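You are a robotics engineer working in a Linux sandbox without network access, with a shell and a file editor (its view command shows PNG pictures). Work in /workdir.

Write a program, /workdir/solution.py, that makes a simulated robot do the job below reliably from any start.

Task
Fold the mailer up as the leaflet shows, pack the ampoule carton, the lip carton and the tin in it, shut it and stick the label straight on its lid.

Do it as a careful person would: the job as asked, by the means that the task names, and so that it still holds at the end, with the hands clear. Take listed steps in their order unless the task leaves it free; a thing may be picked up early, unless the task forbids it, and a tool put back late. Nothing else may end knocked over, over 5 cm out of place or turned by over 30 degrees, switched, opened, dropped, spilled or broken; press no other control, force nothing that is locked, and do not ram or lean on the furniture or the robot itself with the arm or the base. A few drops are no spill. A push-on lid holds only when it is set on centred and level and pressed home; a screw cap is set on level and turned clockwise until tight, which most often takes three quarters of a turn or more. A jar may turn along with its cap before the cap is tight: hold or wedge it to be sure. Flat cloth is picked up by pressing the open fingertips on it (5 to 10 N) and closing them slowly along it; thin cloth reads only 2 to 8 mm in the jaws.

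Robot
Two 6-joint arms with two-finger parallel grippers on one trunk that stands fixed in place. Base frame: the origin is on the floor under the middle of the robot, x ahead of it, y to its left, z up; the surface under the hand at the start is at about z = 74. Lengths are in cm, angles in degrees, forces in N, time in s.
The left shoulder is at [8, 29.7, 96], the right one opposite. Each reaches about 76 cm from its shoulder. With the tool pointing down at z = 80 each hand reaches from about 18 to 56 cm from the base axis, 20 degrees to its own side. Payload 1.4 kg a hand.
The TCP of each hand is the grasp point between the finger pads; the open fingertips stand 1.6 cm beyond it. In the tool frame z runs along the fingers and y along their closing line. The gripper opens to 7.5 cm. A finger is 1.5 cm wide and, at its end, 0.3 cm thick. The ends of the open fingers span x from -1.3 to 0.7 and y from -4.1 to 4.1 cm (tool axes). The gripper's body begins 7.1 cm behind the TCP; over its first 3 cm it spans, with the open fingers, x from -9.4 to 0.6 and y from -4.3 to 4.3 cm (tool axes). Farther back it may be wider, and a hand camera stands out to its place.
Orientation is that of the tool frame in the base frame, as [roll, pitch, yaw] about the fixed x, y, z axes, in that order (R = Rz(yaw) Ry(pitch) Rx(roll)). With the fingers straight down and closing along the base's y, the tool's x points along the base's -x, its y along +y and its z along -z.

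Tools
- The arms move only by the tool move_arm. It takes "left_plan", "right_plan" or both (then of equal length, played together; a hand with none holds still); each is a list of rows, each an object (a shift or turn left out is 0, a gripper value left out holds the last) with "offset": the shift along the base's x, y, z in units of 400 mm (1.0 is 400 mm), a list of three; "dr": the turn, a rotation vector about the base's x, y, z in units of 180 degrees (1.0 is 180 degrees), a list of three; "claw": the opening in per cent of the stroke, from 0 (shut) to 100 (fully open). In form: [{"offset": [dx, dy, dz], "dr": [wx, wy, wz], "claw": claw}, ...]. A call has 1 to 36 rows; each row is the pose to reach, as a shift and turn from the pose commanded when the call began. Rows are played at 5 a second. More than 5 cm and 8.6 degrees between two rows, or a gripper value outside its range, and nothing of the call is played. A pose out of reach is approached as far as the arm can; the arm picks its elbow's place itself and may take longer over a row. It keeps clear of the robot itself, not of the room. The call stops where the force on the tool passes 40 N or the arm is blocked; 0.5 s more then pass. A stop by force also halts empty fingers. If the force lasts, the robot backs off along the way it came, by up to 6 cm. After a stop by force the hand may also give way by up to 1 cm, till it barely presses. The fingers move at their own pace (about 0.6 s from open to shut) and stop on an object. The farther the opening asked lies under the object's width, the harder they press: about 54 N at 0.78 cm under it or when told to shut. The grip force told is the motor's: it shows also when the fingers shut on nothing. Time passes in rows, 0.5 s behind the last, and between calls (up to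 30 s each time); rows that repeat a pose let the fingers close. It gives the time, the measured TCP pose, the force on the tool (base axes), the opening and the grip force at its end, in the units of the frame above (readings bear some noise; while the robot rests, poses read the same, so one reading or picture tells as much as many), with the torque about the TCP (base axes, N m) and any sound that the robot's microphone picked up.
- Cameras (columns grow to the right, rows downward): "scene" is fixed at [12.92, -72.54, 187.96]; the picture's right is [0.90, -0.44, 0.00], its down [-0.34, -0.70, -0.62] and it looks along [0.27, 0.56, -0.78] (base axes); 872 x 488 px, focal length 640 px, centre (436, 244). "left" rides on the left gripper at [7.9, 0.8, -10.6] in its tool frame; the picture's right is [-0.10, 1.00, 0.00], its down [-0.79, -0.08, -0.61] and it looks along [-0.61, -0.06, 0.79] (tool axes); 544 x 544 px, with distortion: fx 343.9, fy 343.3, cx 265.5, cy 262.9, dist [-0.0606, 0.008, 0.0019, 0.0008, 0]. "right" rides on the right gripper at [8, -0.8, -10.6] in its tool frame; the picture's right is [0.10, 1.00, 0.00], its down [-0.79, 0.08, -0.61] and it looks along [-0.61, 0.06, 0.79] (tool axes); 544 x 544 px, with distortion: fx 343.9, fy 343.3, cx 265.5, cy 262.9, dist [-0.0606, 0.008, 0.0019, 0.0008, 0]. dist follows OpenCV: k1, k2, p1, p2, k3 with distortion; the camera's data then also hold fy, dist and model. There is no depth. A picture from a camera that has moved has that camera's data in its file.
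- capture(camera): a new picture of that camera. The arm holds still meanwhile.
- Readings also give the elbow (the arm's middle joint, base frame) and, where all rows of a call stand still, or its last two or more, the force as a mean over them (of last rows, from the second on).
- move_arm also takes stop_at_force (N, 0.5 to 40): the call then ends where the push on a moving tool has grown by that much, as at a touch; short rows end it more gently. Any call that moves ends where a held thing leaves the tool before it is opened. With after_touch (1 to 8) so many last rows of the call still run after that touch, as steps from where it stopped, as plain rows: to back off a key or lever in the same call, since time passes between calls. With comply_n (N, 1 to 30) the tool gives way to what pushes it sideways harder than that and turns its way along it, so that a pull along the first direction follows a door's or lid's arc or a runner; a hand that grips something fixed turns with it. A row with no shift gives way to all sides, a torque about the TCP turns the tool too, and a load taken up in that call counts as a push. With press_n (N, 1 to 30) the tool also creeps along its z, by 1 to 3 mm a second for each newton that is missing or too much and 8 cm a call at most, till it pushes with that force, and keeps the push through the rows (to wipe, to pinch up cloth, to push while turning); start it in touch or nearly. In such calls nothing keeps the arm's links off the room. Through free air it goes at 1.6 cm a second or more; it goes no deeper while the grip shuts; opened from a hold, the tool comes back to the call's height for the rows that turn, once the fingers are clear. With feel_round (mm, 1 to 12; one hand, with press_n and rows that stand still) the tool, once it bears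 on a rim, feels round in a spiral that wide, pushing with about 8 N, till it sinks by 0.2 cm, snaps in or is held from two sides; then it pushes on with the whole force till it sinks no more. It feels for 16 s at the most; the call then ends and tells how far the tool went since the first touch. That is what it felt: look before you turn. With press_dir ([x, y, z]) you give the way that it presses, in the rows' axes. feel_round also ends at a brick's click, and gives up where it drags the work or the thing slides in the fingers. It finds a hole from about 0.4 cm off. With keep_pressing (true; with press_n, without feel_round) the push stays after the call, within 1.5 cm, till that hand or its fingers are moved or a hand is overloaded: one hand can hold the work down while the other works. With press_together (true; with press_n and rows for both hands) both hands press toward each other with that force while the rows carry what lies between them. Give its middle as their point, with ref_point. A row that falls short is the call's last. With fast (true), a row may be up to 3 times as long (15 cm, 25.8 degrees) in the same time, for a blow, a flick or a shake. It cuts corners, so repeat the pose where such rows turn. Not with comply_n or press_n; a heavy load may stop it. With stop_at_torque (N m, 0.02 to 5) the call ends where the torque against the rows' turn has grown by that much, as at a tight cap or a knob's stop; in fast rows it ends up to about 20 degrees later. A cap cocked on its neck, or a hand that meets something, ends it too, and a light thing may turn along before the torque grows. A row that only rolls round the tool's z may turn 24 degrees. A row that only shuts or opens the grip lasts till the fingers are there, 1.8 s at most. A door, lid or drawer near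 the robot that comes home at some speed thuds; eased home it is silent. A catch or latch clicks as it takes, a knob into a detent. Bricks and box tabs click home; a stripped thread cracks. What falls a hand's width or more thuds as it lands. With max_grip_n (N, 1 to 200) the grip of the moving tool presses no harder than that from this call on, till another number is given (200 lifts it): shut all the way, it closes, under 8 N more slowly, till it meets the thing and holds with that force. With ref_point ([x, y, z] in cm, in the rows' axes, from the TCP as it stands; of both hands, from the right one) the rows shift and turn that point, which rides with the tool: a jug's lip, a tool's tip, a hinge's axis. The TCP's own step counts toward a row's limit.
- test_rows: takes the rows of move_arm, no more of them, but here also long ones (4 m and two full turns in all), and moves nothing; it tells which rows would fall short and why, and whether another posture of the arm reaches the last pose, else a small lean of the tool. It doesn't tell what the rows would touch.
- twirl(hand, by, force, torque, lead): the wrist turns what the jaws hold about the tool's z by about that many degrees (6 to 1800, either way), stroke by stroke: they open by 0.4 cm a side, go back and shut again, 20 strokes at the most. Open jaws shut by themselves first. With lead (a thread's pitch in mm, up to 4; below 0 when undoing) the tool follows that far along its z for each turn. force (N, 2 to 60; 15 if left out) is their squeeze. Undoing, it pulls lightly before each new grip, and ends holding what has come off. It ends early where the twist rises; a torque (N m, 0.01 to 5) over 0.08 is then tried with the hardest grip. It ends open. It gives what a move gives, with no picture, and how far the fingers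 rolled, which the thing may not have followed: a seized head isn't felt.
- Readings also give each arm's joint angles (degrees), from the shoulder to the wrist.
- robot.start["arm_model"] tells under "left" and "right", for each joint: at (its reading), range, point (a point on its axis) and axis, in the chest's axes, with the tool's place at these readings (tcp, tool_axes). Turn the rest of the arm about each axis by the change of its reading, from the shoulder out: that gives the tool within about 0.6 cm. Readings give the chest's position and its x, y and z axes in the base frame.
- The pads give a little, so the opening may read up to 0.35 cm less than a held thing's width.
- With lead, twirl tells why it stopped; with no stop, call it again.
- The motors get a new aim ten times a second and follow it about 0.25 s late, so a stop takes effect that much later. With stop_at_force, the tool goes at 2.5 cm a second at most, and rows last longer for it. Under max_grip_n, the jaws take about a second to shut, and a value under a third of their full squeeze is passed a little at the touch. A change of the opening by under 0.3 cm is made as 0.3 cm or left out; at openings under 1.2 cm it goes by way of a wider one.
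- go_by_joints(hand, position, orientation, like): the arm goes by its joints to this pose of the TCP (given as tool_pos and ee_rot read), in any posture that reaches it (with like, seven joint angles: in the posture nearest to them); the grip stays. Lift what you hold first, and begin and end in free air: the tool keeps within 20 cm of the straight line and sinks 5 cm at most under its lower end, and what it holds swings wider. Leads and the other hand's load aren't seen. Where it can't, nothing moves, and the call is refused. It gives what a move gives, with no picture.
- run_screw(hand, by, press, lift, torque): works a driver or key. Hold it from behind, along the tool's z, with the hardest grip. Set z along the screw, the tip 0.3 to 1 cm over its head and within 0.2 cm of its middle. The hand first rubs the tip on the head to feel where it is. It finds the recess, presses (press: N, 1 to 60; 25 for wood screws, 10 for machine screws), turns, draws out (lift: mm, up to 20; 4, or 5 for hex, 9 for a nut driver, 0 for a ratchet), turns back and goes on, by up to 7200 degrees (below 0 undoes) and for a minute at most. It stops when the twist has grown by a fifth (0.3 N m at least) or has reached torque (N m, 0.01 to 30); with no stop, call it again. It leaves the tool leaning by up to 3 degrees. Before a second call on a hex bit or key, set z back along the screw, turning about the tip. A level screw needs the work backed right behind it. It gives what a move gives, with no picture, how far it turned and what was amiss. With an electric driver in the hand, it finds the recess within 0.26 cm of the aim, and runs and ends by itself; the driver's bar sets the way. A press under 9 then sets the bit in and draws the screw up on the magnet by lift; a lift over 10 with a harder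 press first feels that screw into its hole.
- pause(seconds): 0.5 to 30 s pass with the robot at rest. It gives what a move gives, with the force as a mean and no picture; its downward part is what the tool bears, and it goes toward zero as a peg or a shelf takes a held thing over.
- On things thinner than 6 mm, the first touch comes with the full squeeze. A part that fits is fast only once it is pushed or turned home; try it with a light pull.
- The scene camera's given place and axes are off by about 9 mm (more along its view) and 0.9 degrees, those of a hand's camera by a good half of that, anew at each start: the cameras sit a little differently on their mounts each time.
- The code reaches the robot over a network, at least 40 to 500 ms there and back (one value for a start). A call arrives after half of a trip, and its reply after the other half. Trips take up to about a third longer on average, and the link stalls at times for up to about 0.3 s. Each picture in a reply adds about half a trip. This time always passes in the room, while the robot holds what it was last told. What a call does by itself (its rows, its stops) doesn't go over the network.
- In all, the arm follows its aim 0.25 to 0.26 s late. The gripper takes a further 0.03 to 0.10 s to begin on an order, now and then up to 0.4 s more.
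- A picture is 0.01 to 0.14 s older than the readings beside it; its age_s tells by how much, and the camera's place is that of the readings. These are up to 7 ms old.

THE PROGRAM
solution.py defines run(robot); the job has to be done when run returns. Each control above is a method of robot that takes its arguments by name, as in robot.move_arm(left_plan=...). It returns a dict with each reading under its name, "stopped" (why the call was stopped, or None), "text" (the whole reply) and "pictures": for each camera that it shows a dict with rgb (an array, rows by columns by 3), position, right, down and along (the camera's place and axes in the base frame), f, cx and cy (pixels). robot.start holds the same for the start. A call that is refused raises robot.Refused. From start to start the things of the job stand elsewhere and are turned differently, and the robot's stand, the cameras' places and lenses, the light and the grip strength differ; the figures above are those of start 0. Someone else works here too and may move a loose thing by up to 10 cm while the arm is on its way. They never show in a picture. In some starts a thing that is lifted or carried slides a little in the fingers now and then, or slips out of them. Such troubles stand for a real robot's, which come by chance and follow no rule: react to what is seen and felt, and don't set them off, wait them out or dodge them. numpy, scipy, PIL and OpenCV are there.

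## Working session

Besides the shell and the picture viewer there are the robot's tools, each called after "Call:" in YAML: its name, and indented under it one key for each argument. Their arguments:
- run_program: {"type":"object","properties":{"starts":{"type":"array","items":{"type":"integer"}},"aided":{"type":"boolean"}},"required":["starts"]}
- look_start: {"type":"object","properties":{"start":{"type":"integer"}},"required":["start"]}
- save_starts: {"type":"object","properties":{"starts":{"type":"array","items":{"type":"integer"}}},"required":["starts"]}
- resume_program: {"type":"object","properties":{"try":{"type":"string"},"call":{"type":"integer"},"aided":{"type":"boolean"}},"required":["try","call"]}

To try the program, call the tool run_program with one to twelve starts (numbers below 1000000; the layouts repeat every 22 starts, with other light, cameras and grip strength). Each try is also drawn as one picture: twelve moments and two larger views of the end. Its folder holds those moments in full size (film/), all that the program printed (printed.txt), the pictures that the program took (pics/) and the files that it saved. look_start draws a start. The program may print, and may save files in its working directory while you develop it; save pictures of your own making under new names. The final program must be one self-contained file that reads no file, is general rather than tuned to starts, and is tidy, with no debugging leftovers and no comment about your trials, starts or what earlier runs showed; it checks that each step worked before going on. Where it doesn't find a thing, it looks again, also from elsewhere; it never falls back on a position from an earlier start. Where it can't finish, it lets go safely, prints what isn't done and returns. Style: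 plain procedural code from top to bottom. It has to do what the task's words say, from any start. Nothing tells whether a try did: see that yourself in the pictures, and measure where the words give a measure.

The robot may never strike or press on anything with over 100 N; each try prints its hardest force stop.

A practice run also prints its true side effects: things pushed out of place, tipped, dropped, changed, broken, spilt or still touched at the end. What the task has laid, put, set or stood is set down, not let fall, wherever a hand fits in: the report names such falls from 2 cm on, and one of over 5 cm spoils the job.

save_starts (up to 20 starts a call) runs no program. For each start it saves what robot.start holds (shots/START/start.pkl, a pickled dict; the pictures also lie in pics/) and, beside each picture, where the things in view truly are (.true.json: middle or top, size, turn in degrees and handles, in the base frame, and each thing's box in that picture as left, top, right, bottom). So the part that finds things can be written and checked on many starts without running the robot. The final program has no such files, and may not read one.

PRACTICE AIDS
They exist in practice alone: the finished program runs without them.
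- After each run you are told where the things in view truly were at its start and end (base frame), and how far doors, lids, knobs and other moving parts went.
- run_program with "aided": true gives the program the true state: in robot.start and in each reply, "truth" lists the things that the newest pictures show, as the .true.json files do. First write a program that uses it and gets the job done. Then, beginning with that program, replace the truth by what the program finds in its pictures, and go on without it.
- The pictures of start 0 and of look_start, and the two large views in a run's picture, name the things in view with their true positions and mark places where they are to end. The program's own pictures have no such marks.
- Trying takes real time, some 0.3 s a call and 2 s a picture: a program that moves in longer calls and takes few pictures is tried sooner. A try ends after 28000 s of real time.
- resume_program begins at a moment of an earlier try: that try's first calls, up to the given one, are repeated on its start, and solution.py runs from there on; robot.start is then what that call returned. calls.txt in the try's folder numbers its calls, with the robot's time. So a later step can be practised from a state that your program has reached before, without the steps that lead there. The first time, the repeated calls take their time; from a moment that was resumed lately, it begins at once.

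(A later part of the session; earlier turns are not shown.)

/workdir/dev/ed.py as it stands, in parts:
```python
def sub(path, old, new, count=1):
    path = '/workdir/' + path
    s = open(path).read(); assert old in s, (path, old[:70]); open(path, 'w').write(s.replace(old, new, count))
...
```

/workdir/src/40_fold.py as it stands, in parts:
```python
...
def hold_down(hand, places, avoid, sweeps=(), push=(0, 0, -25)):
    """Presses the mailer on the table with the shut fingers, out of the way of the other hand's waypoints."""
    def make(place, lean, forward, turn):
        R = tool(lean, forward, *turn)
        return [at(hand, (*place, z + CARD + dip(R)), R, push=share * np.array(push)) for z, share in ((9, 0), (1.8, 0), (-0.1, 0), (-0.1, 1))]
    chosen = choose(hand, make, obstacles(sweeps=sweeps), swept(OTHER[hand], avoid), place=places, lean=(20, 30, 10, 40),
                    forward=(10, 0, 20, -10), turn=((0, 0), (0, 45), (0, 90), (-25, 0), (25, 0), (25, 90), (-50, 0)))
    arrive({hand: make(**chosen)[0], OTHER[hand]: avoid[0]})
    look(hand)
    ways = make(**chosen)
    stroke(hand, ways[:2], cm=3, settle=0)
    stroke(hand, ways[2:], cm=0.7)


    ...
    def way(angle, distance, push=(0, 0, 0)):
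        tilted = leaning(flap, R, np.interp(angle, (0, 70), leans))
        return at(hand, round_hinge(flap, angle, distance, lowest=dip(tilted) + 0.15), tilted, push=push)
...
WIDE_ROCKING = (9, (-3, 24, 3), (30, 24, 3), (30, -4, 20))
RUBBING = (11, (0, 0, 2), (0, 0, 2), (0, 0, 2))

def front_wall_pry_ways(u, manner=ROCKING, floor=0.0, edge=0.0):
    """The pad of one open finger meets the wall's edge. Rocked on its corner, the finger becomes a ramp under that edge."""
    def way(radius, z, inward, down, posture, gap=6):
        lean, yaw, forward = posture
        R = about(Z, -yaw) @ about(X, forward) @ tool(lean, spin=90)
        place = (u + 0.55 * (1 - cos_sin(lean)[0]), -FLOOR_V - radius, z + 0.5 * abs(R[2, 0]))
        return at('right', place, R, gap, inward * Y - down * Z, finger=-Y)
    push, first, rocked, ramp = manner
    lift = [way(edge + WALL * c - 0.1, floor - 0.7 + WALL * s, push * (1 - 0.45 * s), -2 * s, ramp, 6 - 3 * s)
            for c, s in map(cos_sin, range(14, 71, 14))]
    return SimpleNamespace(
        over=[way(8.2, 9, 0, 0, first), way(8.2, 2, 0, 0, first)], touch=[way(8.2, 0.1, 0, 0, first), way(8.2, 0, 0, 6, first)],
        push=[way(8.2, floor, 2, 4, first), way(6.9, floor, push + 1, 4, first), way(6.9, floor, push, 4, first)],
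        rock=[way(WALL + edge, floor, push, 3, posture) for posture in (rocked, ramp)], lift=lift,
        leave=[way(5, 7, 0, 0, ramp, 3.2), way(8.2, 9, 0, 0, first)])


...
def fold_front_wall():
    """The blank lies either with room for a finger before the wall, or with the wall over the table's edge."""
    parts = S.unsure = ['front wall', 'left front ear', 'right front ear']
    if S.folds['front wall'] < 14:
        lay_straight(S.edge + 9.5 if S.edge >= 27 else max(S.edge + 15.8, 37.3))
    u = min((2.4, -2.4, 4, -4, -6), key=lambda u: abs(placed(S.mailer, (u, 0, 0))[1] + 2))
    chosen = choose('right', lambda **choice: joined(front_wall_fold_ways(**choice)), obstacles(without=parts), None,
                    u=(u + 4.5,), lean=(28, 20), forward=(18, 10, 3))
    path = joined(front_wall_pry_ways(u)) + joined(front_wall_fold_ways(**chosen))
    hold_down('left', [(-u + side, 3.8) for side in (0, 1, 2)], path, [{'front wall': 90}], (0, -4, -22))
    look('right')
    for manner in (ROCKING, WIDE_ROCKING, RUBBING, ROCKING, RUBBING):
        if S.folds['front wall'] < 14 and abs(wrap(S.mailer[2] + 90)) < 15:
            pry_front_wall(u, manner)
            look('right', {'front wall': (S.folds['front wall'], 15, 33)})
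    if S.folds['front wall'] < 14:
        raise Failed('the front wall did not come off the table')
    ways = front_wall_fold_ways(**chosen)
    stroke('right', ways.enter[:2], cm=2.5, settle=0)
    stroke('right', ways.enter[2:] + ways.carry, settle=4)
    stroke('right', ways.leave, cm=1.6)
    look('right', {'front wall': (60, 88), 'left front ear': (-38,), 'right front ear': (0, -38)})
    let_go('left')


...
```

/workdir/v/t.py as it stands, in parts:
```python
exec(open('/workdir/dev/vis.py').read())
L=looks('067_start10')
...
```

```bash
cd /workdir; cat src/30_vision.py
```

```text
# ---------------------------------------------------------------- pictures

# The table's colour, as the logarithms of red and of blue over green.
WOOD = np.array([0.15, -0.37])
FINGER_END = np.array([(-1.2, 0, -0.95), (-0.6, 0, 0), (0.5, 0, 0), (0.5, 0.3, 0), (0.5, 0.62, -1.3)])


def smoothed(image, sigma):
    return cv2.GaussianBlur(image, (0, 0), sigma)


def disc(radius):
    return cv2.getStructuringElement(cv2.MORPH_ELLIPSE, (2 * radius + 1,) * 2)


def view_of(hand, data):
    """A hand camera's picture without distortion, with its pixels sorted by colour."""
    given, wanted = (np.array([[data['f'], 0, data['cx']], [0, fy, data['cy']], [0, 0, 1]]) for fy in (data['fy'], data['f']))
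    rgb = smoothed(cv2.undistort(data['rgb'], given, np.array(data['dist']), None, wanted).astype(np.float32), 1.2) + 2
    view = SimpleNamespace(hand=hand, rgb=rgb, bright=rgb.max(2), f=data['f'], centre=np.array([data['cx'], data['cy']]),
                           read={side: reading(side) for side in HANDS}, given=np.array(data['position']),
                           given_axes=Rotation.from_matrix(np.column_stack([data['right'], data['down'], data['along']])).as_matrix())
    lit, chroma = view.bright > 35, np.log(rgb[..., ::2] / rgb[..., 1:2])
    wood = (view.bright > 55) & (length(chroma - WOOD) < 0.2)
    if wood.mean() > 0.1:
        S.cast[hand] = np.median(chroma[wood], 0) - WOOD
    warm, cool = (chroma - S.cast[hand]).transpose(2, 0, 1)
    view.colours = {'card': lit & (warm + cool > 0.15) & (warm > 0.17) & (warm < 0.85),
                    'wood': (view.bright > 45) & (warm + cool < -0.07) & (cool < -0.2) & (warm > 0.05),
                    'white': (view.bright > 90) & (abs(warm) < 0.17) & (abs(cool + 0.04) < 0.18),
                    'ampoule carton': lit & (cool - warm > 0.3) & (cool > 0.12),
                    'lip carton': lit & (warm > 0.65) & (cool > -0.15),
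                    'tin': lit & (warm < -0.12) & (cool < -0.2)}
    place_camera(view)
    add_card_marks(view)
    return view


def place_camera(view):
    """Corrects the camera's given place by all that is known of the arm's error."""
    read = view.read[view.hand]
    view.tips = as_true(view.hand, read)
    turn = view.tips.R @ read.R.T
    view.eye = view.tips.p + turn @ (view.given - read.p) + view.tips.R @ S.mount[view.hand], turn @ view.given_axes


def eye_of(view, error):
    """The camera's place and axes if the fingertips are shifted and turned by this much more."""
    turn = turned(error[3:6])
    return view.tips.p + error[:3] + turn @ (view.eye[0] - view.tips.p), turn @ view.eye[1]


def rays_of(view, eye, pixels):
    return np.c_[(pixels - view.centre) / view.f, np.ones(len(pixels))] @ eye[1].T


def projected(view, eye, points):
    """Pixels and depths."""
    local = (points - eye[0]) @ eye[1]
    return view.centre + view.f * local[:, :2] / np.maximum(local[:, 2:], 0.5), local[:, 2]


def on_level(view, pixels, height):
    rays = rays_of(view, view.eye, pixels)
    return view.eye[0] + rays * (TABLE + height - view.eye[0][2]) / np.minimum(rays[:, 2:], -0.02)


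def in_sight(view, pixels):
    """Which of these pixels lie in the picture and surely do not show the robot."""
    rays = rays_of(view, view.eye, pixels)
    rays /= length(rays)[:, None]
    clear = ((pixels > 3) & (pixels < np.array(view.bright.shape[::-1]) - 4)).all(1)
    for hand, read in view.read.items():
        centres, radii = arm_balls(hand, joints_of(hand, [read]), [read.gap], S.error[hand])
        centres, radii = centres[0] - view.eye[0], radii + (0.55 if hand == view.hand else 1.2)
        apart = length(centres) > radii + 0.3
        clear &= (rays @ centres[apart].T < np.sqrt(length(centres[apart]) ** 2 - radii[apart] ** 2)).all(1)
    return clear


def at_pixels(image, pixels):
    columns, rows = np.clip(np.round(pixels).astype(int), 0, np.array(image.shape[1::-1]) - 1).T
    return image[rows, columns]


def mount_error(view):
    """How far a hand's camera sits from its given place, in tool axes, from the outline of the open fingertips."""
    tips, eye = view.tips, view.eye
    points, normals = [], []
    for side in (-1, 1):
        corners = tips.p + (FINGER_END * (1, side, 1) + side * tips.gap / 2 * Y) @ tips.R.T
        pixels = projected(view, eye, corners)[0]
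        for k in range(len(corners) - 1):
            normal = (pixels[k + 1] - pixels[k])[::-1] * (1, -1)
            points += [*np.linspace(corners[k], corners[k + 1], 8)[1:-1]]
            normals += [normal / length(normal) * np.sign(normal @ (pixels[k] - pixels.mean(0)))] * 6
    shade, best = np.log(view.bright), np.zeros(3)
    for step in (0.09, 0.02):
        shifts = best + step * np.array([*product(range(-14, 15), range(-14, 15), range(-16, 17, 2))]) @ eye[1].T
        pixels = projected(view, eye, (points - shifts[:, None]).reshape(-1, 3))[0].reshape(len(shifts), -1, 2)
        outer, inner = (cv2.remap(shade, np.float32(pixels + side * np.array(normals)), None, cv2.INTER_LINEAR) for side in (2, -2))
        contrast = np.minimum((np.exp(outer - inner) - 1) / (np.exp(outer - inner) + 1), 0.9)
        best, found = shifts[contrast.mean(1).argmax()], contrast[contrast.mean(1).argmax()]
    return S.mount[view.hand] + best @ tips.R if np.percentile(found, 15) > 0.15 else None


def without_print(view):
    """The card in a picture, without the small patches of its colour that lie on white, as on the leaflet."""
    card = view.colours['card']
    count, labels = cv2.connectedComponents(card.astype(np.uint8))
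    around = cv2.dilate(labels.astype(np.float32), disc(5)).astype(int)
    area, white, wood = (np.bincount(around[mask], minlength=count) for mask in (card, view.colours['white'], view.colours['wood']))
    return card & ((white <= wood) | (area > 0.3 * area.max()))[labels]


def add_card_marks(view):
    """Adds the card's edges (pixels and outward normals) and a grid of pixels that show card or bare table."""
    pink = smoothed(view.rgb @ np.float32([1, -2, 1]), 0.8)
    scale = 125 / np.maximum(cv2.dilate(pink, disc(4)), 14)
    slopes = [cv2.Sobel(pink, cv2.CV_32F, *order) * scale for order in ((1, 0), (0, 1))]
    pixels = np.argwhere(cv2.Canny(*(slope.astype(np.int16) for slope in slopes), 60, 110, L2gradient=True))[::2, ::-1].astype(float)
    normals = -np.column_stack([at_pixels(slope, pixels) for slope in slopes])
    normals /= length(normals)[:, None]
    card = without_print(view)
    keep = at_pixels(card, pixels - 2 * normals) & at_pixels(card, pixels - 4 * normals) & in_sight(view, pixels)
    pixels, normals = pixels[keep], normals[keep]
    both = at_pixels(card, pixels + 3 * normals) & at_pixels(card, pixels + 6 * normals)
    view.edges, view.normals = np.vstack([pixels, pixels[both]]), np.vstack([normals, -normals[both]])
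    grid = np.mgrid[4:card.shape[1]:8, 4:card.shape[0]:8].reshape(2, -1).T.astype(float)
    grid = grid[(at_pixels(card, grid) | at_pixels(view.colours['wood'], grid)) & in_sight(view, grid)]
    view.grid, view.on_card = grid, at_pixels(card, grid)


# ---------------------------------------------------------------- fitting the mailer to a picture

NAMES = list(PANELS)
CELL, CORNER = 0.05, np.array([-26, -14])


def flat_map():
    """The flat blank as a map that holds the number of the panel at each place, or -1."""
    image = np.full((900, 1040), -1, np.int16)
    for number, outline in [*enumerate(panel.outline for panel in PANELS.values()), *((-1, slot) for slot in SLOTS)]:
        cv2.fillPoly(image, [np.round(8 * (outline - CORNER) / CELL).astype(np.int32)], number, shift=3)
    return image


FLAT_MAP = flat_map()


def panel_at(points):
    return at_pixels(FLAT_MAP, (points - CORNER) / CELL)


def rim_samples():
    """Points round the panels: panel, place, direction along the rim, and the panel beyond if it is a hinge."""
    rows = []
    for outline in [panel.outline for panel in PANELS.values()] + SLOTS:
        for a, b in zip(outline, np.roll(outline, -1, 0)):
            count = int(np.ceil(length(b - a) / 0.3))
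            points = a + np.outer((np.arange(count) + 0.5) / count, b - a)
            for along in ((b - a) / length(b - a), (a - b) / length(b - a)):
                left = 0.09 * np.array([-along[1], along[0]])
                rows += [(inside, *p, *along, beyond) for p, inside, beyond in zip(points, panel_at(points + left), panel_at(points - left))
                         if inside >= 0 and inside != beyond]
    rows = np.unique(np.round(rows, 3), axis=0)
    return SimpleNamespace(panel=rows[:, 0].astype(int), place=rows[:, 1:3], along=rows[:, 3:5], beyond=rows[:, 5].astype(int))


def hangs_on(name, root):
    return name == root or name is not None and hangs_on(PANELS[name].parent, root)


RIM = rim_samples()
CARRIED_BY = np.array([[hangs_on(name, root) for root in NAMES[1:]] for name in NAMES])
HINGES = np.array([[(*panel.hinge, 0), np.cross(panel.runs, Z)] for panel in PANELS.values()])


def posed(state, origin):
    """The panels' axes and origins, and the camera's place in each panel's frame. A state is the camera's error, the pose and the folds."""
    frames = panel_frames(dict(zip(NAMES[1:], state[9:])))
    axes = about(Z, state[8]) @ np.array([frames[name][0] for name in NAMES])
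    origins = placed(state[6:9], [frames[name][1] for name in NAMES])
    return axes, origins, np.einsum('pij,pi->pj', axes, origin - origins)


def first_hit(axes, seen_from, rays):
    """After how many of its lengths each ray meets the card."""
    local = rays @ axes
    rise = np.where(abs(local[..., 2]) < 1e-6, 1e-6, local[..., 2])
    reach = (np.sign(seen_from[:, 2:]) * CARD / 2 - seen_from[:, 2:]) / rise
    met = panel_at((seen_from[:, None, :2] + reach[..., None] * local[..., :2]).reshape(-1, 2)).reshape(reach.shape)
    return np.where((met == np.arange(len(NAMES))[:, None]) & (reach > 0), reach, np.inf).min(0)


def visible_rim(view, state):
    """The edges that the camera should see: pixels, outward normals, and how far they move outward with the state."""
    eye = eye_of(view, state)
    axes, origins, seen_from = posed(state, eye[0])
    face = np.sign(seen_from[:, 2])
    points = np.einsum('nij,nj->ni', axes[RIM.panel], np.c_[RIM.place, face[RIM.panel] * CARD / 2]) + origins[RIM.panel]
    pixels, depth = projected(view, eye, points)
    fold = state[8 + np.maximum(RIM.panel, RIM.beyond)]
    keep = (RIM.beyond < 0) | (abs(fold) > 25) & ((face[RIM.panel] * fold < 0) | (face[RIM.beyond] * fold < 0))
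    keep &= (depth > 1.5) & (abs(pixels - view.centre) < 1.15 * view.centre).all(1)
    keep[keep] = first_hit(axes, seen_from, points[keep] - eye[0]) > 1 - 0.4 / depth[keep]
    points, pixels, depth, panel = points[keep], pixels[keep], depth[keep], RIM.panel[keep]
    outward = face[panel, None] * np.cross(np.einsum('nij,nj->ni', axes[panel, :, :2], RIM.along[keep]), eye[0] - points)
    normals = outward @ eye[1][:, :2]
    slope = outward * (view.f / depth / length(normals))[:, None]

    def turning(pivots):
        return np.radians(np.cross(points - pivots, slope))
    hinge_points, hinge_axes = np.einsum('pij,pkj->kpi', axes, HINGES)[:, 1:]
    folding = np.einsum('pni,pi->np', turning((hinge_points + origins[1:])[:, None]), hinge_axes) * CARRIED_BY[panel]
    moves = np.c_[-slope, -turning(view.tips.p + state[:3]), slope[:, :2], turning(origins[0])[:, 2], folding]
    return pixels, normals / length(normals)[:, None], moves


def matched(view, state, scale):
    """For each edge in the picture: how far it lies outside its partner on the model, its weight, and the partner's moves."""
    pixels, normals, moves = visible_rim(view, state)
    if len(pixels) == 0 or len(view.edges) == 0:
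        return np.zeros(0), np.zeros(0), np.zeros((0, len(state)))
    reach = 2.5 * scale + 6
    distance, partner = cKDTree(np.c_[pixels, reach * normals]).query(np.c_[view.edges, reach * view.normals])
    misses = ((view.edges - pixels[partner]) * normals[partner]).sum(1)
    return misses, 1 / (1 + (misses / scale) ** 2 + (distance / reach) ** 4) ** 2, moves[partner]


def stray_share(view, state):
    """The card that is seen outside the model and the table that is seen inside it, as a share of the card seen."""
    eye = eye_of(view, state)
    axes, _, seen_from = posed(state, eye[0])
    covered = np.isfinite(first_hit(axes, seen_from, rays_of(view, eye, view.grid)))
    return (covered != view.on_card).sum() / max(view.on_card.sum(), 1)


def fitted(view, start, doubt, scales=(32, 32, 22, 16, 11, 8, 6, 4, 3, 2, 2)):
    """Moves the model's edges onto the picture's, from coarse to fine. Doubts are covariances."""
    state, held = start.copy(), np.linalg.inv(doubt)
    for scale in scales:
        misses, weights, moves = matched(view, state, scale)
        pull = moves.T * weights / (3 * scale) ** 2
        information = pull @ moves + held
        state += np.linalg.solve(information, pull @ misses + held @ (start - state))
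    share, stray = weights.sum() / max(len(weights), 60), stray_share(view, state)
    return SimpleNamespace(state=state, doubt=np.linalg.inv(information), share=share, stray=stray, merit=share - stray)
```

```bash
cd /workdir; cat dev/aid.py dev/box.py dev/mk dev/lg dev/ed.py
```

```text
# ================================================================ development aids
import builtins, pickle, json, base64, sys, time
np.set_printoptions(precision=2, suppress=True, linewidth=200)
T = {}; QS = []
DRY = __name__ == '__main__'
def log(*a):
    if DRY: builtins.print(*a)
    else:
        with open('log.txt', 'a') as f: builtins.print(*a, file=f)
def note(r):
    for t in r.get('truth') or []: T[t['name']] = t
def short(n): return ''.join(w[0] if w not in ('wing', 'top') else w[0].upper() for w in n.split())
def angles(r):
    d = {t['name'].replace('mailer ', ''): t for t in r.get('truth') or []}
    m = d.get('mailer')
    return (f"{m['centre'][0]},{m['centre'][1]},{m['yaw']:.0f} t{m.get('tilt')} " if m else '') + ' '.join(short(n) + ':%.0f' % t['now'] for n, t in sorted(d.items()) if 'now' in t and abs(t['now']) > 1.5)
class Spy:
    def __init__(self, robot): self.r = robot; self.start = robot.start; self.n = 0; self.Refused = robot.Refused; self.looks = []
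    def move_arm(self, **kw):
        r = self.r.move_arm(**kw); self.n += 1; note(r)
        extra = [l for l in r['text'].split('\n') if l and not l.startswith(('left_', 'right_', 'left joints allow', 'right joints allow', 'time_s', 'chest', 'truth', 'stops so'))]
        if extra or r['stopped']: log('   TEXT', (r['stopped'] or '')[:170], [e[:150] for e in extra if not e.startswith('stopped')], r['left_ft_force'], r['right_ft_force'])
        return r
    def capture(self, camera):
        r = self.r.capture(camera=camera); self.n += 1; note(r)
        if VERBOSE: log(f'#{self.n + BASE} cap {camera[0]}', angles(r))
        self.looks.append(dict(call=self.n + BASE, camera=camera, truth=dict(T), fresh=[t['name'] for t in r.get('truth') or []], state=state(('room', 'clutter')), reply={k: v for k, v in S.reply.items() if k not in ('pictures', 'truth')}))
        if not DRY: pickle.dump(self.looks, open('looks.pkl', 'wb'))
        return r
    def __getattr__(self, k): return getattr(self.r, k)
def state(skip=()): return pickle.loads(pickle.dumps({k: (v if k not in ('aim', 'sent') else {h: tuple(w) for h, w in v.items()}) for k, v in vars(S).items() if k not in ('robot', 'reply', *skip)}))
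def checkpoint(name):
    log(f'== {name} t={S.reply["time_s"]}')
    if not DRY: pickle.dump((S.robot.n + BASE, state(), T), open(f'cp_{name}.pkl', 'wb'))
def why(arm, cloud, other):
    c = arm.centres[:arm.real]; d, i = cloud.query(c); d = d - arm.radii; r, b = np.unravel_index(d.argmin(), d.shape)
    loc = (cloud.data[i[r, b]] - placed(S.mailer, np.zeros(3))) @ about(Z, S.mailer[2])
    out = 'cloud %.1f ball %d row %d/%d at %s' % (d.min(), b, r, arm.real, loc.round(0))
    out += ' table %.1f' % (c[..., 2] - TABLE - arm.radii)[:, :len(ARM_BALLS)].min()
    out += ' beam %.1f' % (np.hypot(np.maximum(arm.centres[:, 5:, 0] - BEAM[0], 0), np.maximum(arm.centres[:, 5:, 2] - BEAM[1], 0)) - arm.radii[5:]).min()
    if other is not None: out += ' arm %.1f' % min((length(arm.centres[:, :, None] - o[None, None]) - arm.radii[:, None] - other.radii).min() for o in other.centres)
    return out
_move, _choose = move, choose
def move(plans, *a, **k):
    ok = _move(plans, *a, **k)
    f = sys._getframe(1); names = []
    while f and len(names) < 2:
        if f.f_code.co_name not in ('stroke', 'grip', 'together'): names.append(f'{f.f_code.co_name}:{f.f_lineno}')
        f = f.f_back
    if VERBOSE and not DRY and (VERBOSE > 1 or not names[0].startswith(('travel', 'let_go')) or not ok):
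        B = about(Z, S.mailer[2])
        for h, w in list(plans.items())[:1 if names[0].startswith(('lead_round', 'pinch_fold')) else 2]:
            f1 = lambda v: ' '.join('%.1f' % x for x in v)
            log(f'#{S.robot.n + BASE} {names[0].split(":")[0]} {h[0]} tip {f1(tip_on_mailer(h))} err {f1((as_true(h, reading(h)).p - w[-1].p) @ B * (OUTWARD[h], 1, 1))} F {" ".join("%.0f" % x for x in np.array(S.reply[h + "_ft_force"]) @ B * (OUTWARD[h], 1, 1))} g{S.reply[h + "_finger_gap"]} |', angles(S.reply))
    return ok
def choose(hand, make, cloud, other, **choices):
    t = time.time(); c = _choose(hand, make, cloud, other, **choices); ways = make(**c); arm = swept(hand, ways)
    cost = trouble(hand, ways, cloud, other)
    if cost > 3 or (DRY and '-v' in sys.argv):
        log('  choose', sys._getframe(1).f_code.co_name, hand[0], {k: (v if np.ndim(v) < 2 else [i for i, x in enumerate(choices[k]) if x is v][0]) for k, v in c.items()},
            'cost %.1f margin %.0f q3 %.0f strain %.0f room %.1f (%.1fs)' % (cost, limit_margin(arm.q), arm.q[:, 2].min(), arm.strain, room_for(arm, cloud, other).min(), time.time() - t), why(arm, cloud, other) if room_for(arm, cloud, other).min() < 1 else '')
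    return c
_stroke = stroke
def stroke(hand, ways, *a, **k):
    if sys._getframe(1).f_code.co_name == 'travel':
        arm = swept(hand, [S.aim[hand]._replace(push=np.zeros(3)), *ways]); room = room_for(arm, obstacles(), standing(OTHER[hand])).min()
        if room < 1: log('  TRAVEL', hand, sys._getframe(2).f_code.co_name, 'room %.1f margin %.0f' % (room, limit_margin(arm.q)), why(arm, obstacles(), standing(OTHER[hand])))
    return _stroke(hand, ways, *a, **k)
def pose_of(t): return np.array([t['centre'][0], t['centre'][1], t['yaw']])
def true_folds(): return {**({'front wall': 0} if DRY else {}), **{n[7:].replace('lid wing', 'wing'): t['now'] for n, t in T.items() if 'now' in t and n.startswith('mailer ')}}
_learn = learn
def learn(fit):
    ok = _learn(fit); tf = true_folds(); st = dict(zip(NAMES[1:], fit.state[9:]))
    line = '   fit %s %s sh %.2f st %.2f n%d cam %.1f %.1f' % (fit.view.hand[0], 'ok' if ok else 'BAD', fit.share, fit.stray, len(fit.view.edges), length(fit.state[:3]), length(fit.state[3:6]))
    line += ' M %.1f %.1f %.0f' % tuple(fit.state[6:9])
    if 'mailer' in T: d = fit.state[6:9] - pose_of(T['mailer']); line += ' (d %.1f %.1f %.1f)' % (d[0], d[1], wrap(d[2]))
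    line += ''.join(' %s:%.0f%s' % (short(n), st[n], '/%.0f' % tf[n] if n in tf else '') for n in st if n in fit.guessed or abs(st[n] - tf.get(n, st[n])) > 12)
    if VERBOSE or not ok: log(line)
    return ok
class Dry:
    Refused = RuntimeError
    def __init__(self, start):
        self.start = pickle.load(open(f'/workdir/shots/{start}/start.pkl', 'rb')); self.time = 0; self.pics = 0
        self.start['truth'] = sum((json.load(open(f'/workdir/shots/{start}/pics/000_{c}.true.json'))['things'] for c in ('scene', 'left', 'right')), [])
        self.s = {k: v for k, v in self.start.items() if k != 'truth'}; self.s['text'] = ''
    def move_arm(self, **kw):
        for h in HANDS:
            for r in kw.get(h + '_plan', [])[-1:]:
                self.s[h + '_tool_pos'] = np.array(self.s[h + '_tool_pos']) + 40 * np.array(r['offset'])
                self.s[h + '_ee_rot'] = Rotation.from_matrix(turned(180 * np.array(r['dr'])) @ Rotation.from_euler('xyz', self.s[h + '_ee_rot'], degrees=True).as_matrix()).as_euler('xyz', degrees=True)
                self.s[h + '_finger_gap'] = r['claw'] * 0.075; n = len(kw[h + '_plan'])
        self.s['time_s'] = round(self.s['time_s'] + 0.8 + 0.2 * n, 1)
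        return dict(self.s)
    def capture(self, camera): return dict(self.s)
def begin(robot):
    global BASE
    _set_up(robot); S.robot = Spy(robot); note(robot.start); S.done = []
    if RESUME:
        BASE, st, t = pickle.loads(base64.b64decode(RESUME)); T.update(t)
        for k, v in st.items(): setattr(S, k, v if k not in ('aim', 'sent') else {h: Way(*w) for h, w in v.items()})
        if not DRY: note(robot.start)
        else:
            for h, w in S.sent.items(): robot.s.update({h + '_tool_pos': w.p - FINGERTIP * w.R[:, 2], h + '_ee_rot': Rotation.from_matrix(w.R).as_euler('xyz', degrees=True)})
_set_up, set_up = set_up, begin
def print(*a):
    log('PRINT', *a)
    if not DRY: builtins.print(*a)
    else: raise SystemExit
def tracked(f):
    def g(*a, **k):
        name = '_'.join([f.__name__] + [x for x in a if isinstance(x, str)]).replace(' ', '_')
        if DRY and '-v' in sys.argv: log('>', name, S.mailer)
        if not DRY and sys._getframe(1).f_code.co_name.endswith('_next'): checkpoint('%03d_%s' % (S.robot.n + BASE, name))
        if name == STOP: raise Stop
        return f(*a, **k)
    return g
class Stop(Exception): pass
STOP = None
for n in 'fold_front_wall fold_front_ear lift_side_flap fold_back_ear roll_left_side roll_right_side slide_box pack fold_lid_flaps shut_lid stick_label lay_straight'.split(): globals()[n] = tracked(globals()[n])
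if DRY:
    def look(hand, guesses=None, spread=None):
        S.robot.looks.append(0); S.folds.update({n: a[-1] for n, a in (guesses or {}).items()})
    def picture(hand): S.robot.looks.append(0)
    def find_mailer(views, unsure=()): return True
    def tip_on_mailer(hand): return (S.aim[hand].p - placed(S.mailer, np.zeros(3))) @ about(Z, S.mailer[2]) * (OUTWARD[hand], 1, 1)
    def true_up(hand): pass
    def pinch(hand, name, force=200): grip(hand, 0, force)
    _roll = roll_side
    def roll_side(hand):
        try: _roll(hand)
        except Failed as e:
            if 'click' not in str(e): raise
            S.latched.append(hand)
    def survey(unsure=()):
        look_from(LOOKOUTS)
        if hasattr(S, 'room'): return
        S.mailer = pose_of(T['mailer']); S.mailer[2] = wrap(S.mailer[2] + 90) - 90; L = S.places['label'] = pose_of(T['label']); S.places['feeder'] = np.r_[placed(L, (0, 4.3, 0))[:2], L[2]]; S.edge = L[0] - 24
        tray = pose_of(T['goods tray']) if 'goods tray' in T else np.array([T['tin']['centre'][0] + 2.5, T['tin']['centre'][1], T['tin']['yaw']])
        cl = np.zeros(TABLE_CELLS.shape[:2], np.uint8)
        for pose, size in ((tray, (13.5, 30.5)), (S.places['feeder'], (12.5, 15)), (np.array([S.edge + 70, S.mailer[1], -90]), (36, 38))):
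            cl |= (abs((TABLE_CELLS - placed(pose, np.zeros(3))) @ about(Z, pose[2]))[..., :2] < np.array(size) / 2).all(-1)
        S.clutter = TABLE_CELLS[cl > 0]; S.room = cv2.distanceTransform(1 - cl, cv2.DIST_L2, 5) - cv2.distanceTransform(cl, cv2.DIST_L2, 5) - 0.5 + cl
BASE, VERBOSE, RESUME = 0, 1, None
def run(robot):
    set_up(robot)
    try:
        if not RESUME: survey(); checkpoint('survey')
        see_through(fold_next, 16); checkpoint('box'); log('DONE box')
    except Failed as e: log('FAILED', e)
    except Stop: log('STOPPED')
#!/usr/bin/env python3
"""mk TEST [-r cp.pkl] [-d starts...] [-u]: builds solution.py from src + dev aids, and dry-runs it"""
import sys,glob,base64,subprocess,os
os.chdir('/workdir'); a=sys.argv[1:]
parts=sorted(glob.glob('src/*.py'))+['dev/aid.py']+[a[0]]
s=''.join(open(p).read() for p in parts)
if '-r' in a: s+='RESUME = %r\n'%base64.b64encode(open(a[a.index('-r')+1],'rb').read())
s+='''if DRY:
    run(Dry(int(sys.argv[1]))); print('dry ok', S.reply['time_s'], 's', S.robot.n, 'calls', len(S.robot.looks), 'looks')
'''
open('solution.py','w').write(s); compile(s,'solution.py','exec')
if '-d' in a:
    for k in a[a.index('-d')+1:]:
        if not k.isdigit(): break
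        r=subprocess.run(['python3','solution.py',k]+(['-v'] if '-v' in a else []),capture_output=True,text=True)
        print('--- start',k); print('\n'.join(l for l in r.stdout.split('\n') if l and ' cap ' not in l and 'CHECKP' not in l)+r.stderr[-600:])
#!/bin/bash
# lg [run-number-or-dir] [grep pattern]
cd /workdir; if [ -z "$1" ] || [ "$1" = - ]; then d=$(ls -d runs/* | tail -1); else d=$(ls -d runs/$1* | tail -1); fi; echo $d; grep -E "${2:-.}" $d/log.txt | cut -c1-200; cat $d/printed.txt | tail -8
def sub(path, old, new, count=1):
    path = '/workdir/' + path
    s = open(path).read(); assert old in s, (path, old[:70]); open(path, 'w').write(s.replace(old, new, count))
def between(path, first, last, new):
    """replaces from `first` up to (not including) `last`"""
    path = '/workdir/' + path
    s = open(path).read(); a = s.index(first); b = s.index(last, a) if last else len(s)
    open(path, 'w').write(s[:a] + new + s[b:])
A, M, V, L, F, W, P, D, B, R = ('src/' + n + '.py' for n in '10_arm 20_mailer 30_vision 35_look 40_fold 45_walls 50_pack 55_lid 60_label 70_run'.split())
```

```bash
cd /workdir; cat src/50_pack.py src/55_lid.py src/60_label.py; cat dev/all.py; ls runs | tail -30
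```

```text
# ---------------------------------------------------------------- packing

STACK_V = 1.0


def on_thing(hand, pose, bottom, hold, tilt, gap, up=0.0, down=0.0):
    """A waypoint with the fingers across a thing's width. The hold is the hand's lean and its place along the thing."""
    R = about(X, tilt) @ tool(hold[0], spin=90)
    place = (hold[1], -0.6 * up * np.tan(np.radians(tilt)), bottom + 0.3 + dip(R) + 2.4 * abs(R[2, 1]) + up)
    return at(hand, place, R, gap, (0, 0, -down), pose=pose)


def taking_ways(hand, name, hold, turn, tilt):
    wide = min(GOODS[name][1] + 1.8, FULL_GAP)
    return [on_thing(hand, S.goods[name] + (0, 0, turn), TRAY_FLOOR, hold, tilt, gap, up)
            for gap, up in ((wide, 7), (wide, 2.2), (wide, 0), (0, 0), (0, 9))]


def laying_ways(hand, name, level, hold, turn, tilt):
    width = GOODS[name][1]
    pose = np.array([*placed(S.mailer, (0, STACK_V, 0))[:2], S.mailer[2] + turn])
    return [on_thing(hand, pose, level, hold, tilt, gap, up, down) for gap, up, down in
            ((width, 9.5 - level, 0), (width, 1.2, 0), (width, -0.15, 2), (width + 0.8, 0, 0), (width + 0.8, 9.5 - level, 0))]


def plan_packing(hand, name, level):
    """The hold, and the turn and tilt for taking and for laying, that are the least trouble."""
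    long, wide = GOODS[name][:2]
    turns = range(0, 360, 30) if long == wide else (0, 180)
    turns_in_box = (0, -10, 10, 180, 170, 190) if long > 2 * FLOOR_V - 1 else (90, 270, 0, 180)
    cloud, other = obstacles(without=['clutter']), standing(OTHER[hand])
    options = []
    for hold in product((25, 35, 45, 15, 0), {0, 0.33 * (long - wide)}):
        take = min((trouble(hand, taking_ways(hand, name, hold, turn, tilt), cloud, other) + 0.6 * abs(tilt), turn, tilt)
                   for turn, tilt in product(turns, (0, 7, -7)))
        lay = min((trouble(hand, laying_ways(hand, name, level, hold, turn, tilt), cloud, other)
                   + 0.2 * abs(tilt) + 0.1 * abs(wrap(turn, 90)), turn, tilt) for turn, tilt in product(turns_in_box, (0, 6, -6, 12, -12)))
        options.append((take[0] + lay[0] + 0.5 * hold[1] + 0.02 * abs(hold[0] - 25), hold, take[1:], lay[1:]))
    log(name, min(options))
    return min(options)[1:]


def pack(name, level):
    hand = 'left'
    long, wide = GOODS[name][:2]
    hold, take, lay = plan_packing(hand, name, level)
    travel(hand, taking_ways(hand, name, hold, *take)[0])
    look(hand)
    ways = taking_ways(hand, name, hold, *take)
    stroke(hand, ways[:2], cm=2.5, settle=0)
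    stroke(hand, ways[2:3], cm=0.8)
    grip(hand, 0, force=18, wait=0.6)
    stroke(hand, ways[4:], cm=2, carrying=True)
    local = np.outer(np.linspace(-1, 1, 3) * (long - wide) / 2 - hold[1], about(Y, hold[0])[:, 0])
    S.load[hand] = np.c_[local, np.full(3, wide / 2)]
    travel(hand, laying_ways(hand, name, level, hold, *lay)[0]._replace(gap=0), carrying=True)
    S.load[hand] = NO_LOAD
    look(hand)
    ways = laying_ways(hand, name, level, hold, *lay)
    stroke(hand, [way._replace(gap=0) for way in ways[:2]], cm=2, carrying=True)
    stroke(hand, [ways[2]._replace(gap=0)], cm=0.5, settle=2)
    grip(hand, ways[3].gap)
    stroke(hand, ways[3:], cm=2)
    look(hand)


def pack_goods():
    level = CARD
    for name, size in GOODS.items():
        pack(name, level)
        level += size[2]


# ---------------------------------------------------------------- the lid

LID_HINGE = np.array([0, FLOOR_V + 0.1, WALL + CARD / 2])
LID = TUCK_V - LID_V


def on_lid(hand, angle, place, R, gap=0.0, down=0.0, finger=None):
    """A waypoint that is given for the upright lid and has turned forward with it by this angle."""
    turn = about(X, angle)
    return at(hand, LID_HINGE + turn @ place, turn @ R, gap, (0, 0, -down), None if finger is None else turn @ finger)


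def hold_lid(hand, avoid):
    """Takes the upright lid from the side, across its flat wing."""
    def make(lean, s):
        R = tool(lean, spin=90)
        return [on_lid(hand, 0, (7.2, 0, s) - back * R[:, 2], R, gap) for back, gap in ((9.5, 4.5), (0, 4.5), (0, 0))]
    chosen = choose(hand, make, obstacles(without=['lid', hand + ' wing']), swept(OTHER[hand], avoid), lean=(62, 55, 68), s=(6, 5))
    arrive({hand: make(**chosen)[0], OTHER[hand]: avoid[0]})
    look(hand)
    stroke(hand, make(**chosen)[:2], cm=2.5)
    grip(hand, 0)


def let_lid_go(hand):
    grip(hand, 3.5)
    stroke(hand, [shifted(S.aim[hand], -9.5 * S.aim[hand].R[:, 2])], cm=2.5, settle=0)


def tuck_flap_ways(hand):
    """The tuck flap is creased only so far that it still springs against the front wall, which keeps the lid shut."""
    def make(lean, u):
        return pinch_fold_ways(hand, LID_HINGE + (u, 0, LID), Z, -Y, tool(lean, spin=90), 5.1, S.folds.get('tuck flap', 0), flat=False)
    chosen = choose(hand, lambda **choice: joined(make(**choice)), obstacles(without=['tuck flap', 'lid', hand + ' wing']), None,
                    lean=(52, 60, 45), u=(1, 3))
    return lambda: make(**chosen)


def wing_ways(hand):
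    def make(lean, s):
        return pinch_fold_ways(hand, LID_HINGE + (WING_U + 0.2, 0, s), X, -Y, tool(lean, spin=90), 3.7, S.folds.get(hand + ' wing', 0))
    chosen = choose(hand, lambda **choice: joined(make(**choice)), obstacles(without=[hand + ' wing', 'lid']), None,
                    lean=(60, 56, 64), s=(5.2, 4.6))
    return lambda: make(**chosen)


def fold_standing(hand, make, pressed):
    """Gives back the waypoints that let the flap go."""
    travel(hand, make().enter[0])
    look(hand)
    ways = make()
    pinch_fold(hand, ways, pressed)
    return ways.leave


def fold_lid_flaps():
    """The right hand keeps hold of its wing, so as to steady the lid."""
    tuck = tuck_flap_ways('right')
    hold_lid('left', joined(tuck()))
    stroke('right', fold_standing('right', tuck, 0))
    expect(tuck_flap=63)
    look('right')
    leave = fold_standing('right', wing_ways('right'), 0.4)
    expect(right_wing=172)
    let_lid_go('left')
    stroke('left', fold_standing('left', wing_ways('left'), 0.8), max_grip_n=200)
    expect(left_wing=95)
    look('left')
    return leave


def shutting_ways(hand, lean, u):
    """The open fingers sit over the lid's front corner and carry it down; one then presses the lid home."""
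    def astride(angle, up=0.0, behind=0.0, force=0.0):
        R = about(X, -min(angle + 8, 28)) @ tool(np.interp(angle, (0, 30), (lean, 20)), spin=90)
        gap = 3.9 / abs(R[1, 1])
        down = 1.3 + gap * abs(R[2, 1]) - 0.5 * abs(R[2, 0])
        return on_lid(hand, angle, (u, CARD / 2 + behind, LID - down + up), R, gap + behind, force, Y)

    def on_top(angle, force, up=0.0):
        return on_lid(hand, angle, (u, CARD / 2 + 0.2 + up, 7.4), about(X, -7 - angle) @ tool(20, spin=90), 4.4, force, Y)
    return SimpleNamespace(
        enter=[astride(0, 6, 1.5), astride(0, 3.5, 1.5), astride(0, 2, 1.5, 3), astride(0, 0.6, 1.5, 4), astride(0, 0.2, 0, 4)],
        carry=[astride(angle, force=np.interp(angle, (15, 35), (5, 2.5))) for angle in (5, 15, 25, 35, 45, 52, 58, 63, 68)],
        press=[on_top(70, 7), on_top(76, 8), on_top(83, 8), on_top(90, 10), on_top(90, 16)],
        leave=[on_top(90, 6), on_top(90, 0), on_top(90, 0, 1.5), on_top(90, 0, 8)])


def shut_lid(hand, leave):
    chosen = choose(hand, lambda **choice: joined(shutting_ways(hand, **choice)),
                    obstacles(without=['lid', 'tuck flap', 'left wing', 'right wing', 'front wall']), None, lean=(35, 25, 45), u=(2, 4))
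    travel(hand, shutting_ways(hand, **chosen).enter[0])
    look(hand)
    ways = shutting_ways(hand, **chosen)
    for way in ways.enter[:3]: stroke(hand, [way])
    stroke(OTHER[hand], leave, max_grip_n=200)
    expect(right_wing=100)
    for way in ways.enter[3:] + ways.carry + ways.press + ways.leave: stroke(hand, [way])
    expect(lid=90, tuck_flap=90)
    look(hand)


# ---------------------------------------------------------------- the label

LABEL_U, LABEL_PINCH = 2.1, 1.3
LID_TOP = WALL + CARD


def at_label(pose, height, hold, tilt, gap, ahead=0.0, back=0.0):
    """A waypoint of the right hand that pinches the label's near end by its faces. The hold is the hand's yaw and spin."""
    R = about(X, -tilt) @ tool(0, 90, -hold[0], hold[1])
    level = R[:, 2] * (1, 1, 0)
    tip = np.array([1.7 * cos_sin(hold[0])[1], LABEL_PINCH - LABEL_HALF[1] + ahead, height]) - back * level / length(level)
    return at('right', tip, R, gap, pose=pose)


def label_taking_ways(hold, tilt):
    return [at_label(S.places['label'], FEEDER_TOP + up, hold, tilt, gap, back=back)
            for gap, back, up in ((4, 4, 0.5), (4, 0, 0.3), (0, 0, 0.3), (0, 0, 6))]


def label_laying_ways(pose, hold, tilt):
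    """The label's far edge meets the lid first, and the fingers come down in an arc about it."""
    def way(angle, gap=0.0, back=0.0, up=0.0):
        c, s = np.multiply(cos_sin(angle), 2 * LABEL_HALF[1] - LABEL_PINCH)
        return at_label(pose, LID_TOP + s + up, hold, tilt, gap, 2 * LABEL_HALF[1] - LABEL_PINCH - c, back)
    return SimpleNamespace(over=[way(tilt + 5, up=4), way(tilt + 5, up=1.3)], down=[way(angle) for angle in np.linspace(tilt + 5, 7, 6)],
                           leave=[way(7, 1), way(7, 1, 3), way(7, 1, 3, 6)])


def label_place():
    return np.array([*placed(S.mailer, (LABEL_U, 0, 0))[:2], S.mailer[2]])


def plan_label():
    """The hold, and the hand's tilt for taking and for laying, that are the least trouble."""
    at_feeder, at_box = obstacles(without=['label', 'feeder']), obstacles(without=['lid', 'label'])
    options = []
    for hold in product((0, 20, -20, 40, -40), (90, -90)):
        take = min((trouble('right', label_taking_ways(hold, tilt), at_feeder, None) + 0.15 * max(tilt, 22), tilt) for tilt in (15, 22, 30, 40))
        lay = min((trouble('right', joined(label_laying_ways(label_place(), hold, tilt)), at_box, None) + 0.08 * tilt, tilt) for tilt in (30, 40, 50))
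        options.append((take[0] + lay[0] + 0.03 * abs(hold[0]), hold, take[1], lay[1]))
    log('label', min(options))
    return min(options)[1:]


def on_label(u, v, R, up=0.0, force=0.0):
    return at('left', (-u, v, LID_TOP + dip(R) + up), R, 0, (0, 0, -force), pose=label_place())


def stick_label():
    hold, take, lay = plan_label()
    park('left')
    travel('right', label_taking_ways(hold, take)[0])
    look('right')
    ways = label_taking_ways(hold, take)
    stroke('right', ways[:2])
    stroke('right', ways[2:3], settle=3)
    stroke('right', ways[3:], carrying=True)
    del S.places['label']
    ways = label_laying_ways(label_place(), hold, lay)
    travel('right', ways.over[0], carrying=True)
    stroke('right', ways.over[1:], carrying=True)

    def make(lean, yaw):
        R = tool(lean, 0, yaw, 90)
        return [on_label(-5, 2.5, R, 7), on_label(0, 2.5, R, 2.5), on_label(0, 2.5, R, 0.5), on_label(0, 2.5, R, 0, 6)]
    chosen = choose('left', make, obstacles(without=['lid']), swept('right', ways.down + ways.leave), lean=(25, 35, 45, 55), yaw=(0, -15, -30))
    travel('left', make(**chosen)[0])
    look('left')
    stroke('right', label_laying_ways(label_place(), hold, lay).down, cm=0.6)
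    stroke('left', make(**chosen)[1:])
    stroke('right', label_laying_ways(label_place(), hold, lay).leave, cm=0.6)
    park('right')
    R = tool(chosen['lean'], 0, chosen['yaw'], 90)
    dabs = ((0.8, 0), (0.1, 0), (0, 7), (0, 7), (0.1, 0), (0.8, 0))
    spots = product((0, -2, 2), np.linspace(3.3, -3.3, 6))
    stroke('left', [on_label(0, 2.5, R, 0.8)] + [on_label(u, v, R, *dab) for u, v in spots for dab in dabs])
    let_go('left')
    look('left')
def stage(name, f, *a, **k):
    if name in S.done: return
    f(*a); expect(**k); S.done.append(name); checkpoint(name)
    if name == LAST: raise Failed('last stage')
def run(robot):
    begin(robot); from_truth()
    if not RESUME: S.done = []
    try:
        stage('straight', lay_straight, max(S.edge + 14.5, 38))
        stage('front', fold_front_wall)
        stage('rfe', fold_front_ear, 'right', right_front_ear=92)
        stage('lfe', fold_front_ear, 'left', left_front_ear=92)
        stage('near', lay_straight, max(S.edge + 4.5, 38))
        for h in ('right', 'left'):
            stage(h + 'flap', lift_side_flap, h, **{h + ' inner wall': 15, h + ' wall top': 15, h + ' outer wall': 8})
            stage(h + 'ear', fold_back_ear, h, **{h + ' back ear': 96})
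        stage('box', roll_sides)
        stage('packed', pack_goods)
        stage('shut', lambda: shut_lid('left', fold_lid_flaps()))
        stage('label', stick_label)
        park('left'); find_mailer()
    except Failed as e:
        log('FAILED', e); print('FAILED', e)
LAST = None
063_start19
063_start8
063_start9
064_start9
065_start9
066_start9
067_start10
067_start11
067_start12
067_start14
067_start15
067_start2
067_start20
067_start4
068_start2
068_start9
069_start10
069_start11
069_start14
069_start15
069_start2
069_start20
070_start0
070_start10
070_start11
070_start15
070_start2
070_start20
070_start6
070_start9
```

```bash
cd /workdir; cp -r src old/src_ctx11a; cat > /tmp/e.py <<'E'
import sys; sys.path.insert(0,'/workdir/dev')
from ed import *
sub(F, """lean=(20, 30, 10, 40),
                    forward=(10, 0, 20, -10), turn=((0, 0), (0, 45), (0, 90), (-25, 0), (25, 0), (25, 90), (-50, 0)))""",
"""lean=(20, 30, 10, 40, 48),
                    forward=(10, 0, 20, -10, -20), turn=((0, 0), (0, 45), (0, 90), (0, 20), (-25, 0), (25, 0), (25, 90), (-50, 0)))""")
sub(F, "over=[way(8.2, 9, 0, 0, first), way(8.2, 2, 0, 0, first)]", "over=[way(8.2, 9, 0, 0, rocked), way(8.2, 3, 0, 0, rocked), way(8.2, 1.2, 0, 0, first)]")
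sub(F, "leave=[way(5, 7, 0, 0, ramp, 3.2), way(8.2, 9, 0, 0, first)]", "leave=[way(5, 7, 0, 0, ramp, 3.2), way(8.2, 9, 0, 0, rocked)]")
sub(F, "RUBBING = (11, (0, 0, 2), (0, 0, 2), (0, 0, 2))", "RUBBING = (11, (0, 0, 2), (8, 0, 2), (8, 0, 2))")
sub(F, "[(-u + side, 3.8) for side in (0, 1, 2)]", "[(-u + side, v) for side, v in ((0, 3.8), (1.5, 4.7))]")
E
python3 /tmp/e.py; time dev/mk dev/box.py -d 9 0 10 6 20 2>&1 | cut -c1-260
```

```text
--- start 9
== survey t=18.6
floor 0.00 edge -0.80
floor -0.06 edge 0.00
floor -0.03 edge -0.00
floor -0.03 edge 0.00
  choose roll_side l {'forward': 28} cost 3.7 margin 23 q3 124 strain 0 room 0.6 (0.0s) cloud 0.6 ball 48 row 3/21 at [-29.  -1.   2.] table 4.0 beam 4.5 arm 7.2
floor -0.06 edge 0.00
== box t=419.6
DONE box
PRINT dry ok 419.6 s 190 calls 46 looks
--- start 0
== survey t=17.0
  choose hold_down l {'place': (-2.5, 4.7), 'lean': 48, 'forward': -10, 'turn': (0, 45)} cost 10.2 margin 30 q3 52 strain 15 room 0.2 (1.7s) cloud 4.5 ball 38 row 4/8 at [-11.  -6.   5.] table 3.2 beam 20.4 arm 1.2
floor 0.00 edge -0.80
floor -0.06 edge 0.00
floor -0.03 edge -0.00
floor -0.03 edge -0.00
floor -0.06 edge 0.00
== box t=439.6
DONE box
PRINT dry ok 439.6 s 200 calls 48 looks
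--- start 10
== survey t=16.4
floor 0.00 edge -0.80
floor -0.06 edge 0.00
floor -0.03 edge -0.00
floor -0.03 edge -0.00
floor -0.06 edge 0.00
== box t=453.2
DONE box
PRINT dry ok 453.2 s 202 calls 54 looks
--- start 6
== survey t=17.8
  choose hold_down l {'place': (7.5, 4.7), 'lean': 48, 'forward': 0, 'turn': (0, 45)} cost 38.8 margin 28 q3 50 strain 22 room 0.3 (1.3s) cloud 5.3 ball 38 row 4/8 at [-15.  -6.   5.] table 2.7 beam 14.7 arm 1.3
floor 0.00 edge -0.80
floor -0.06 edge 0.00
PRINT Trying again, as the left hand finds no posture for its work.
--- start 20
== survey t=19.2
floor 0.00 edge -0.80
floor -0.06 edge 0.00
floor -0.03 edge -0.00
floor -0.03 edge -0.00
PRINT Trying again, as the right hand cannot reach a place.
real	0m25.103s
user	0m25.475s
sys	0m0.414s
```

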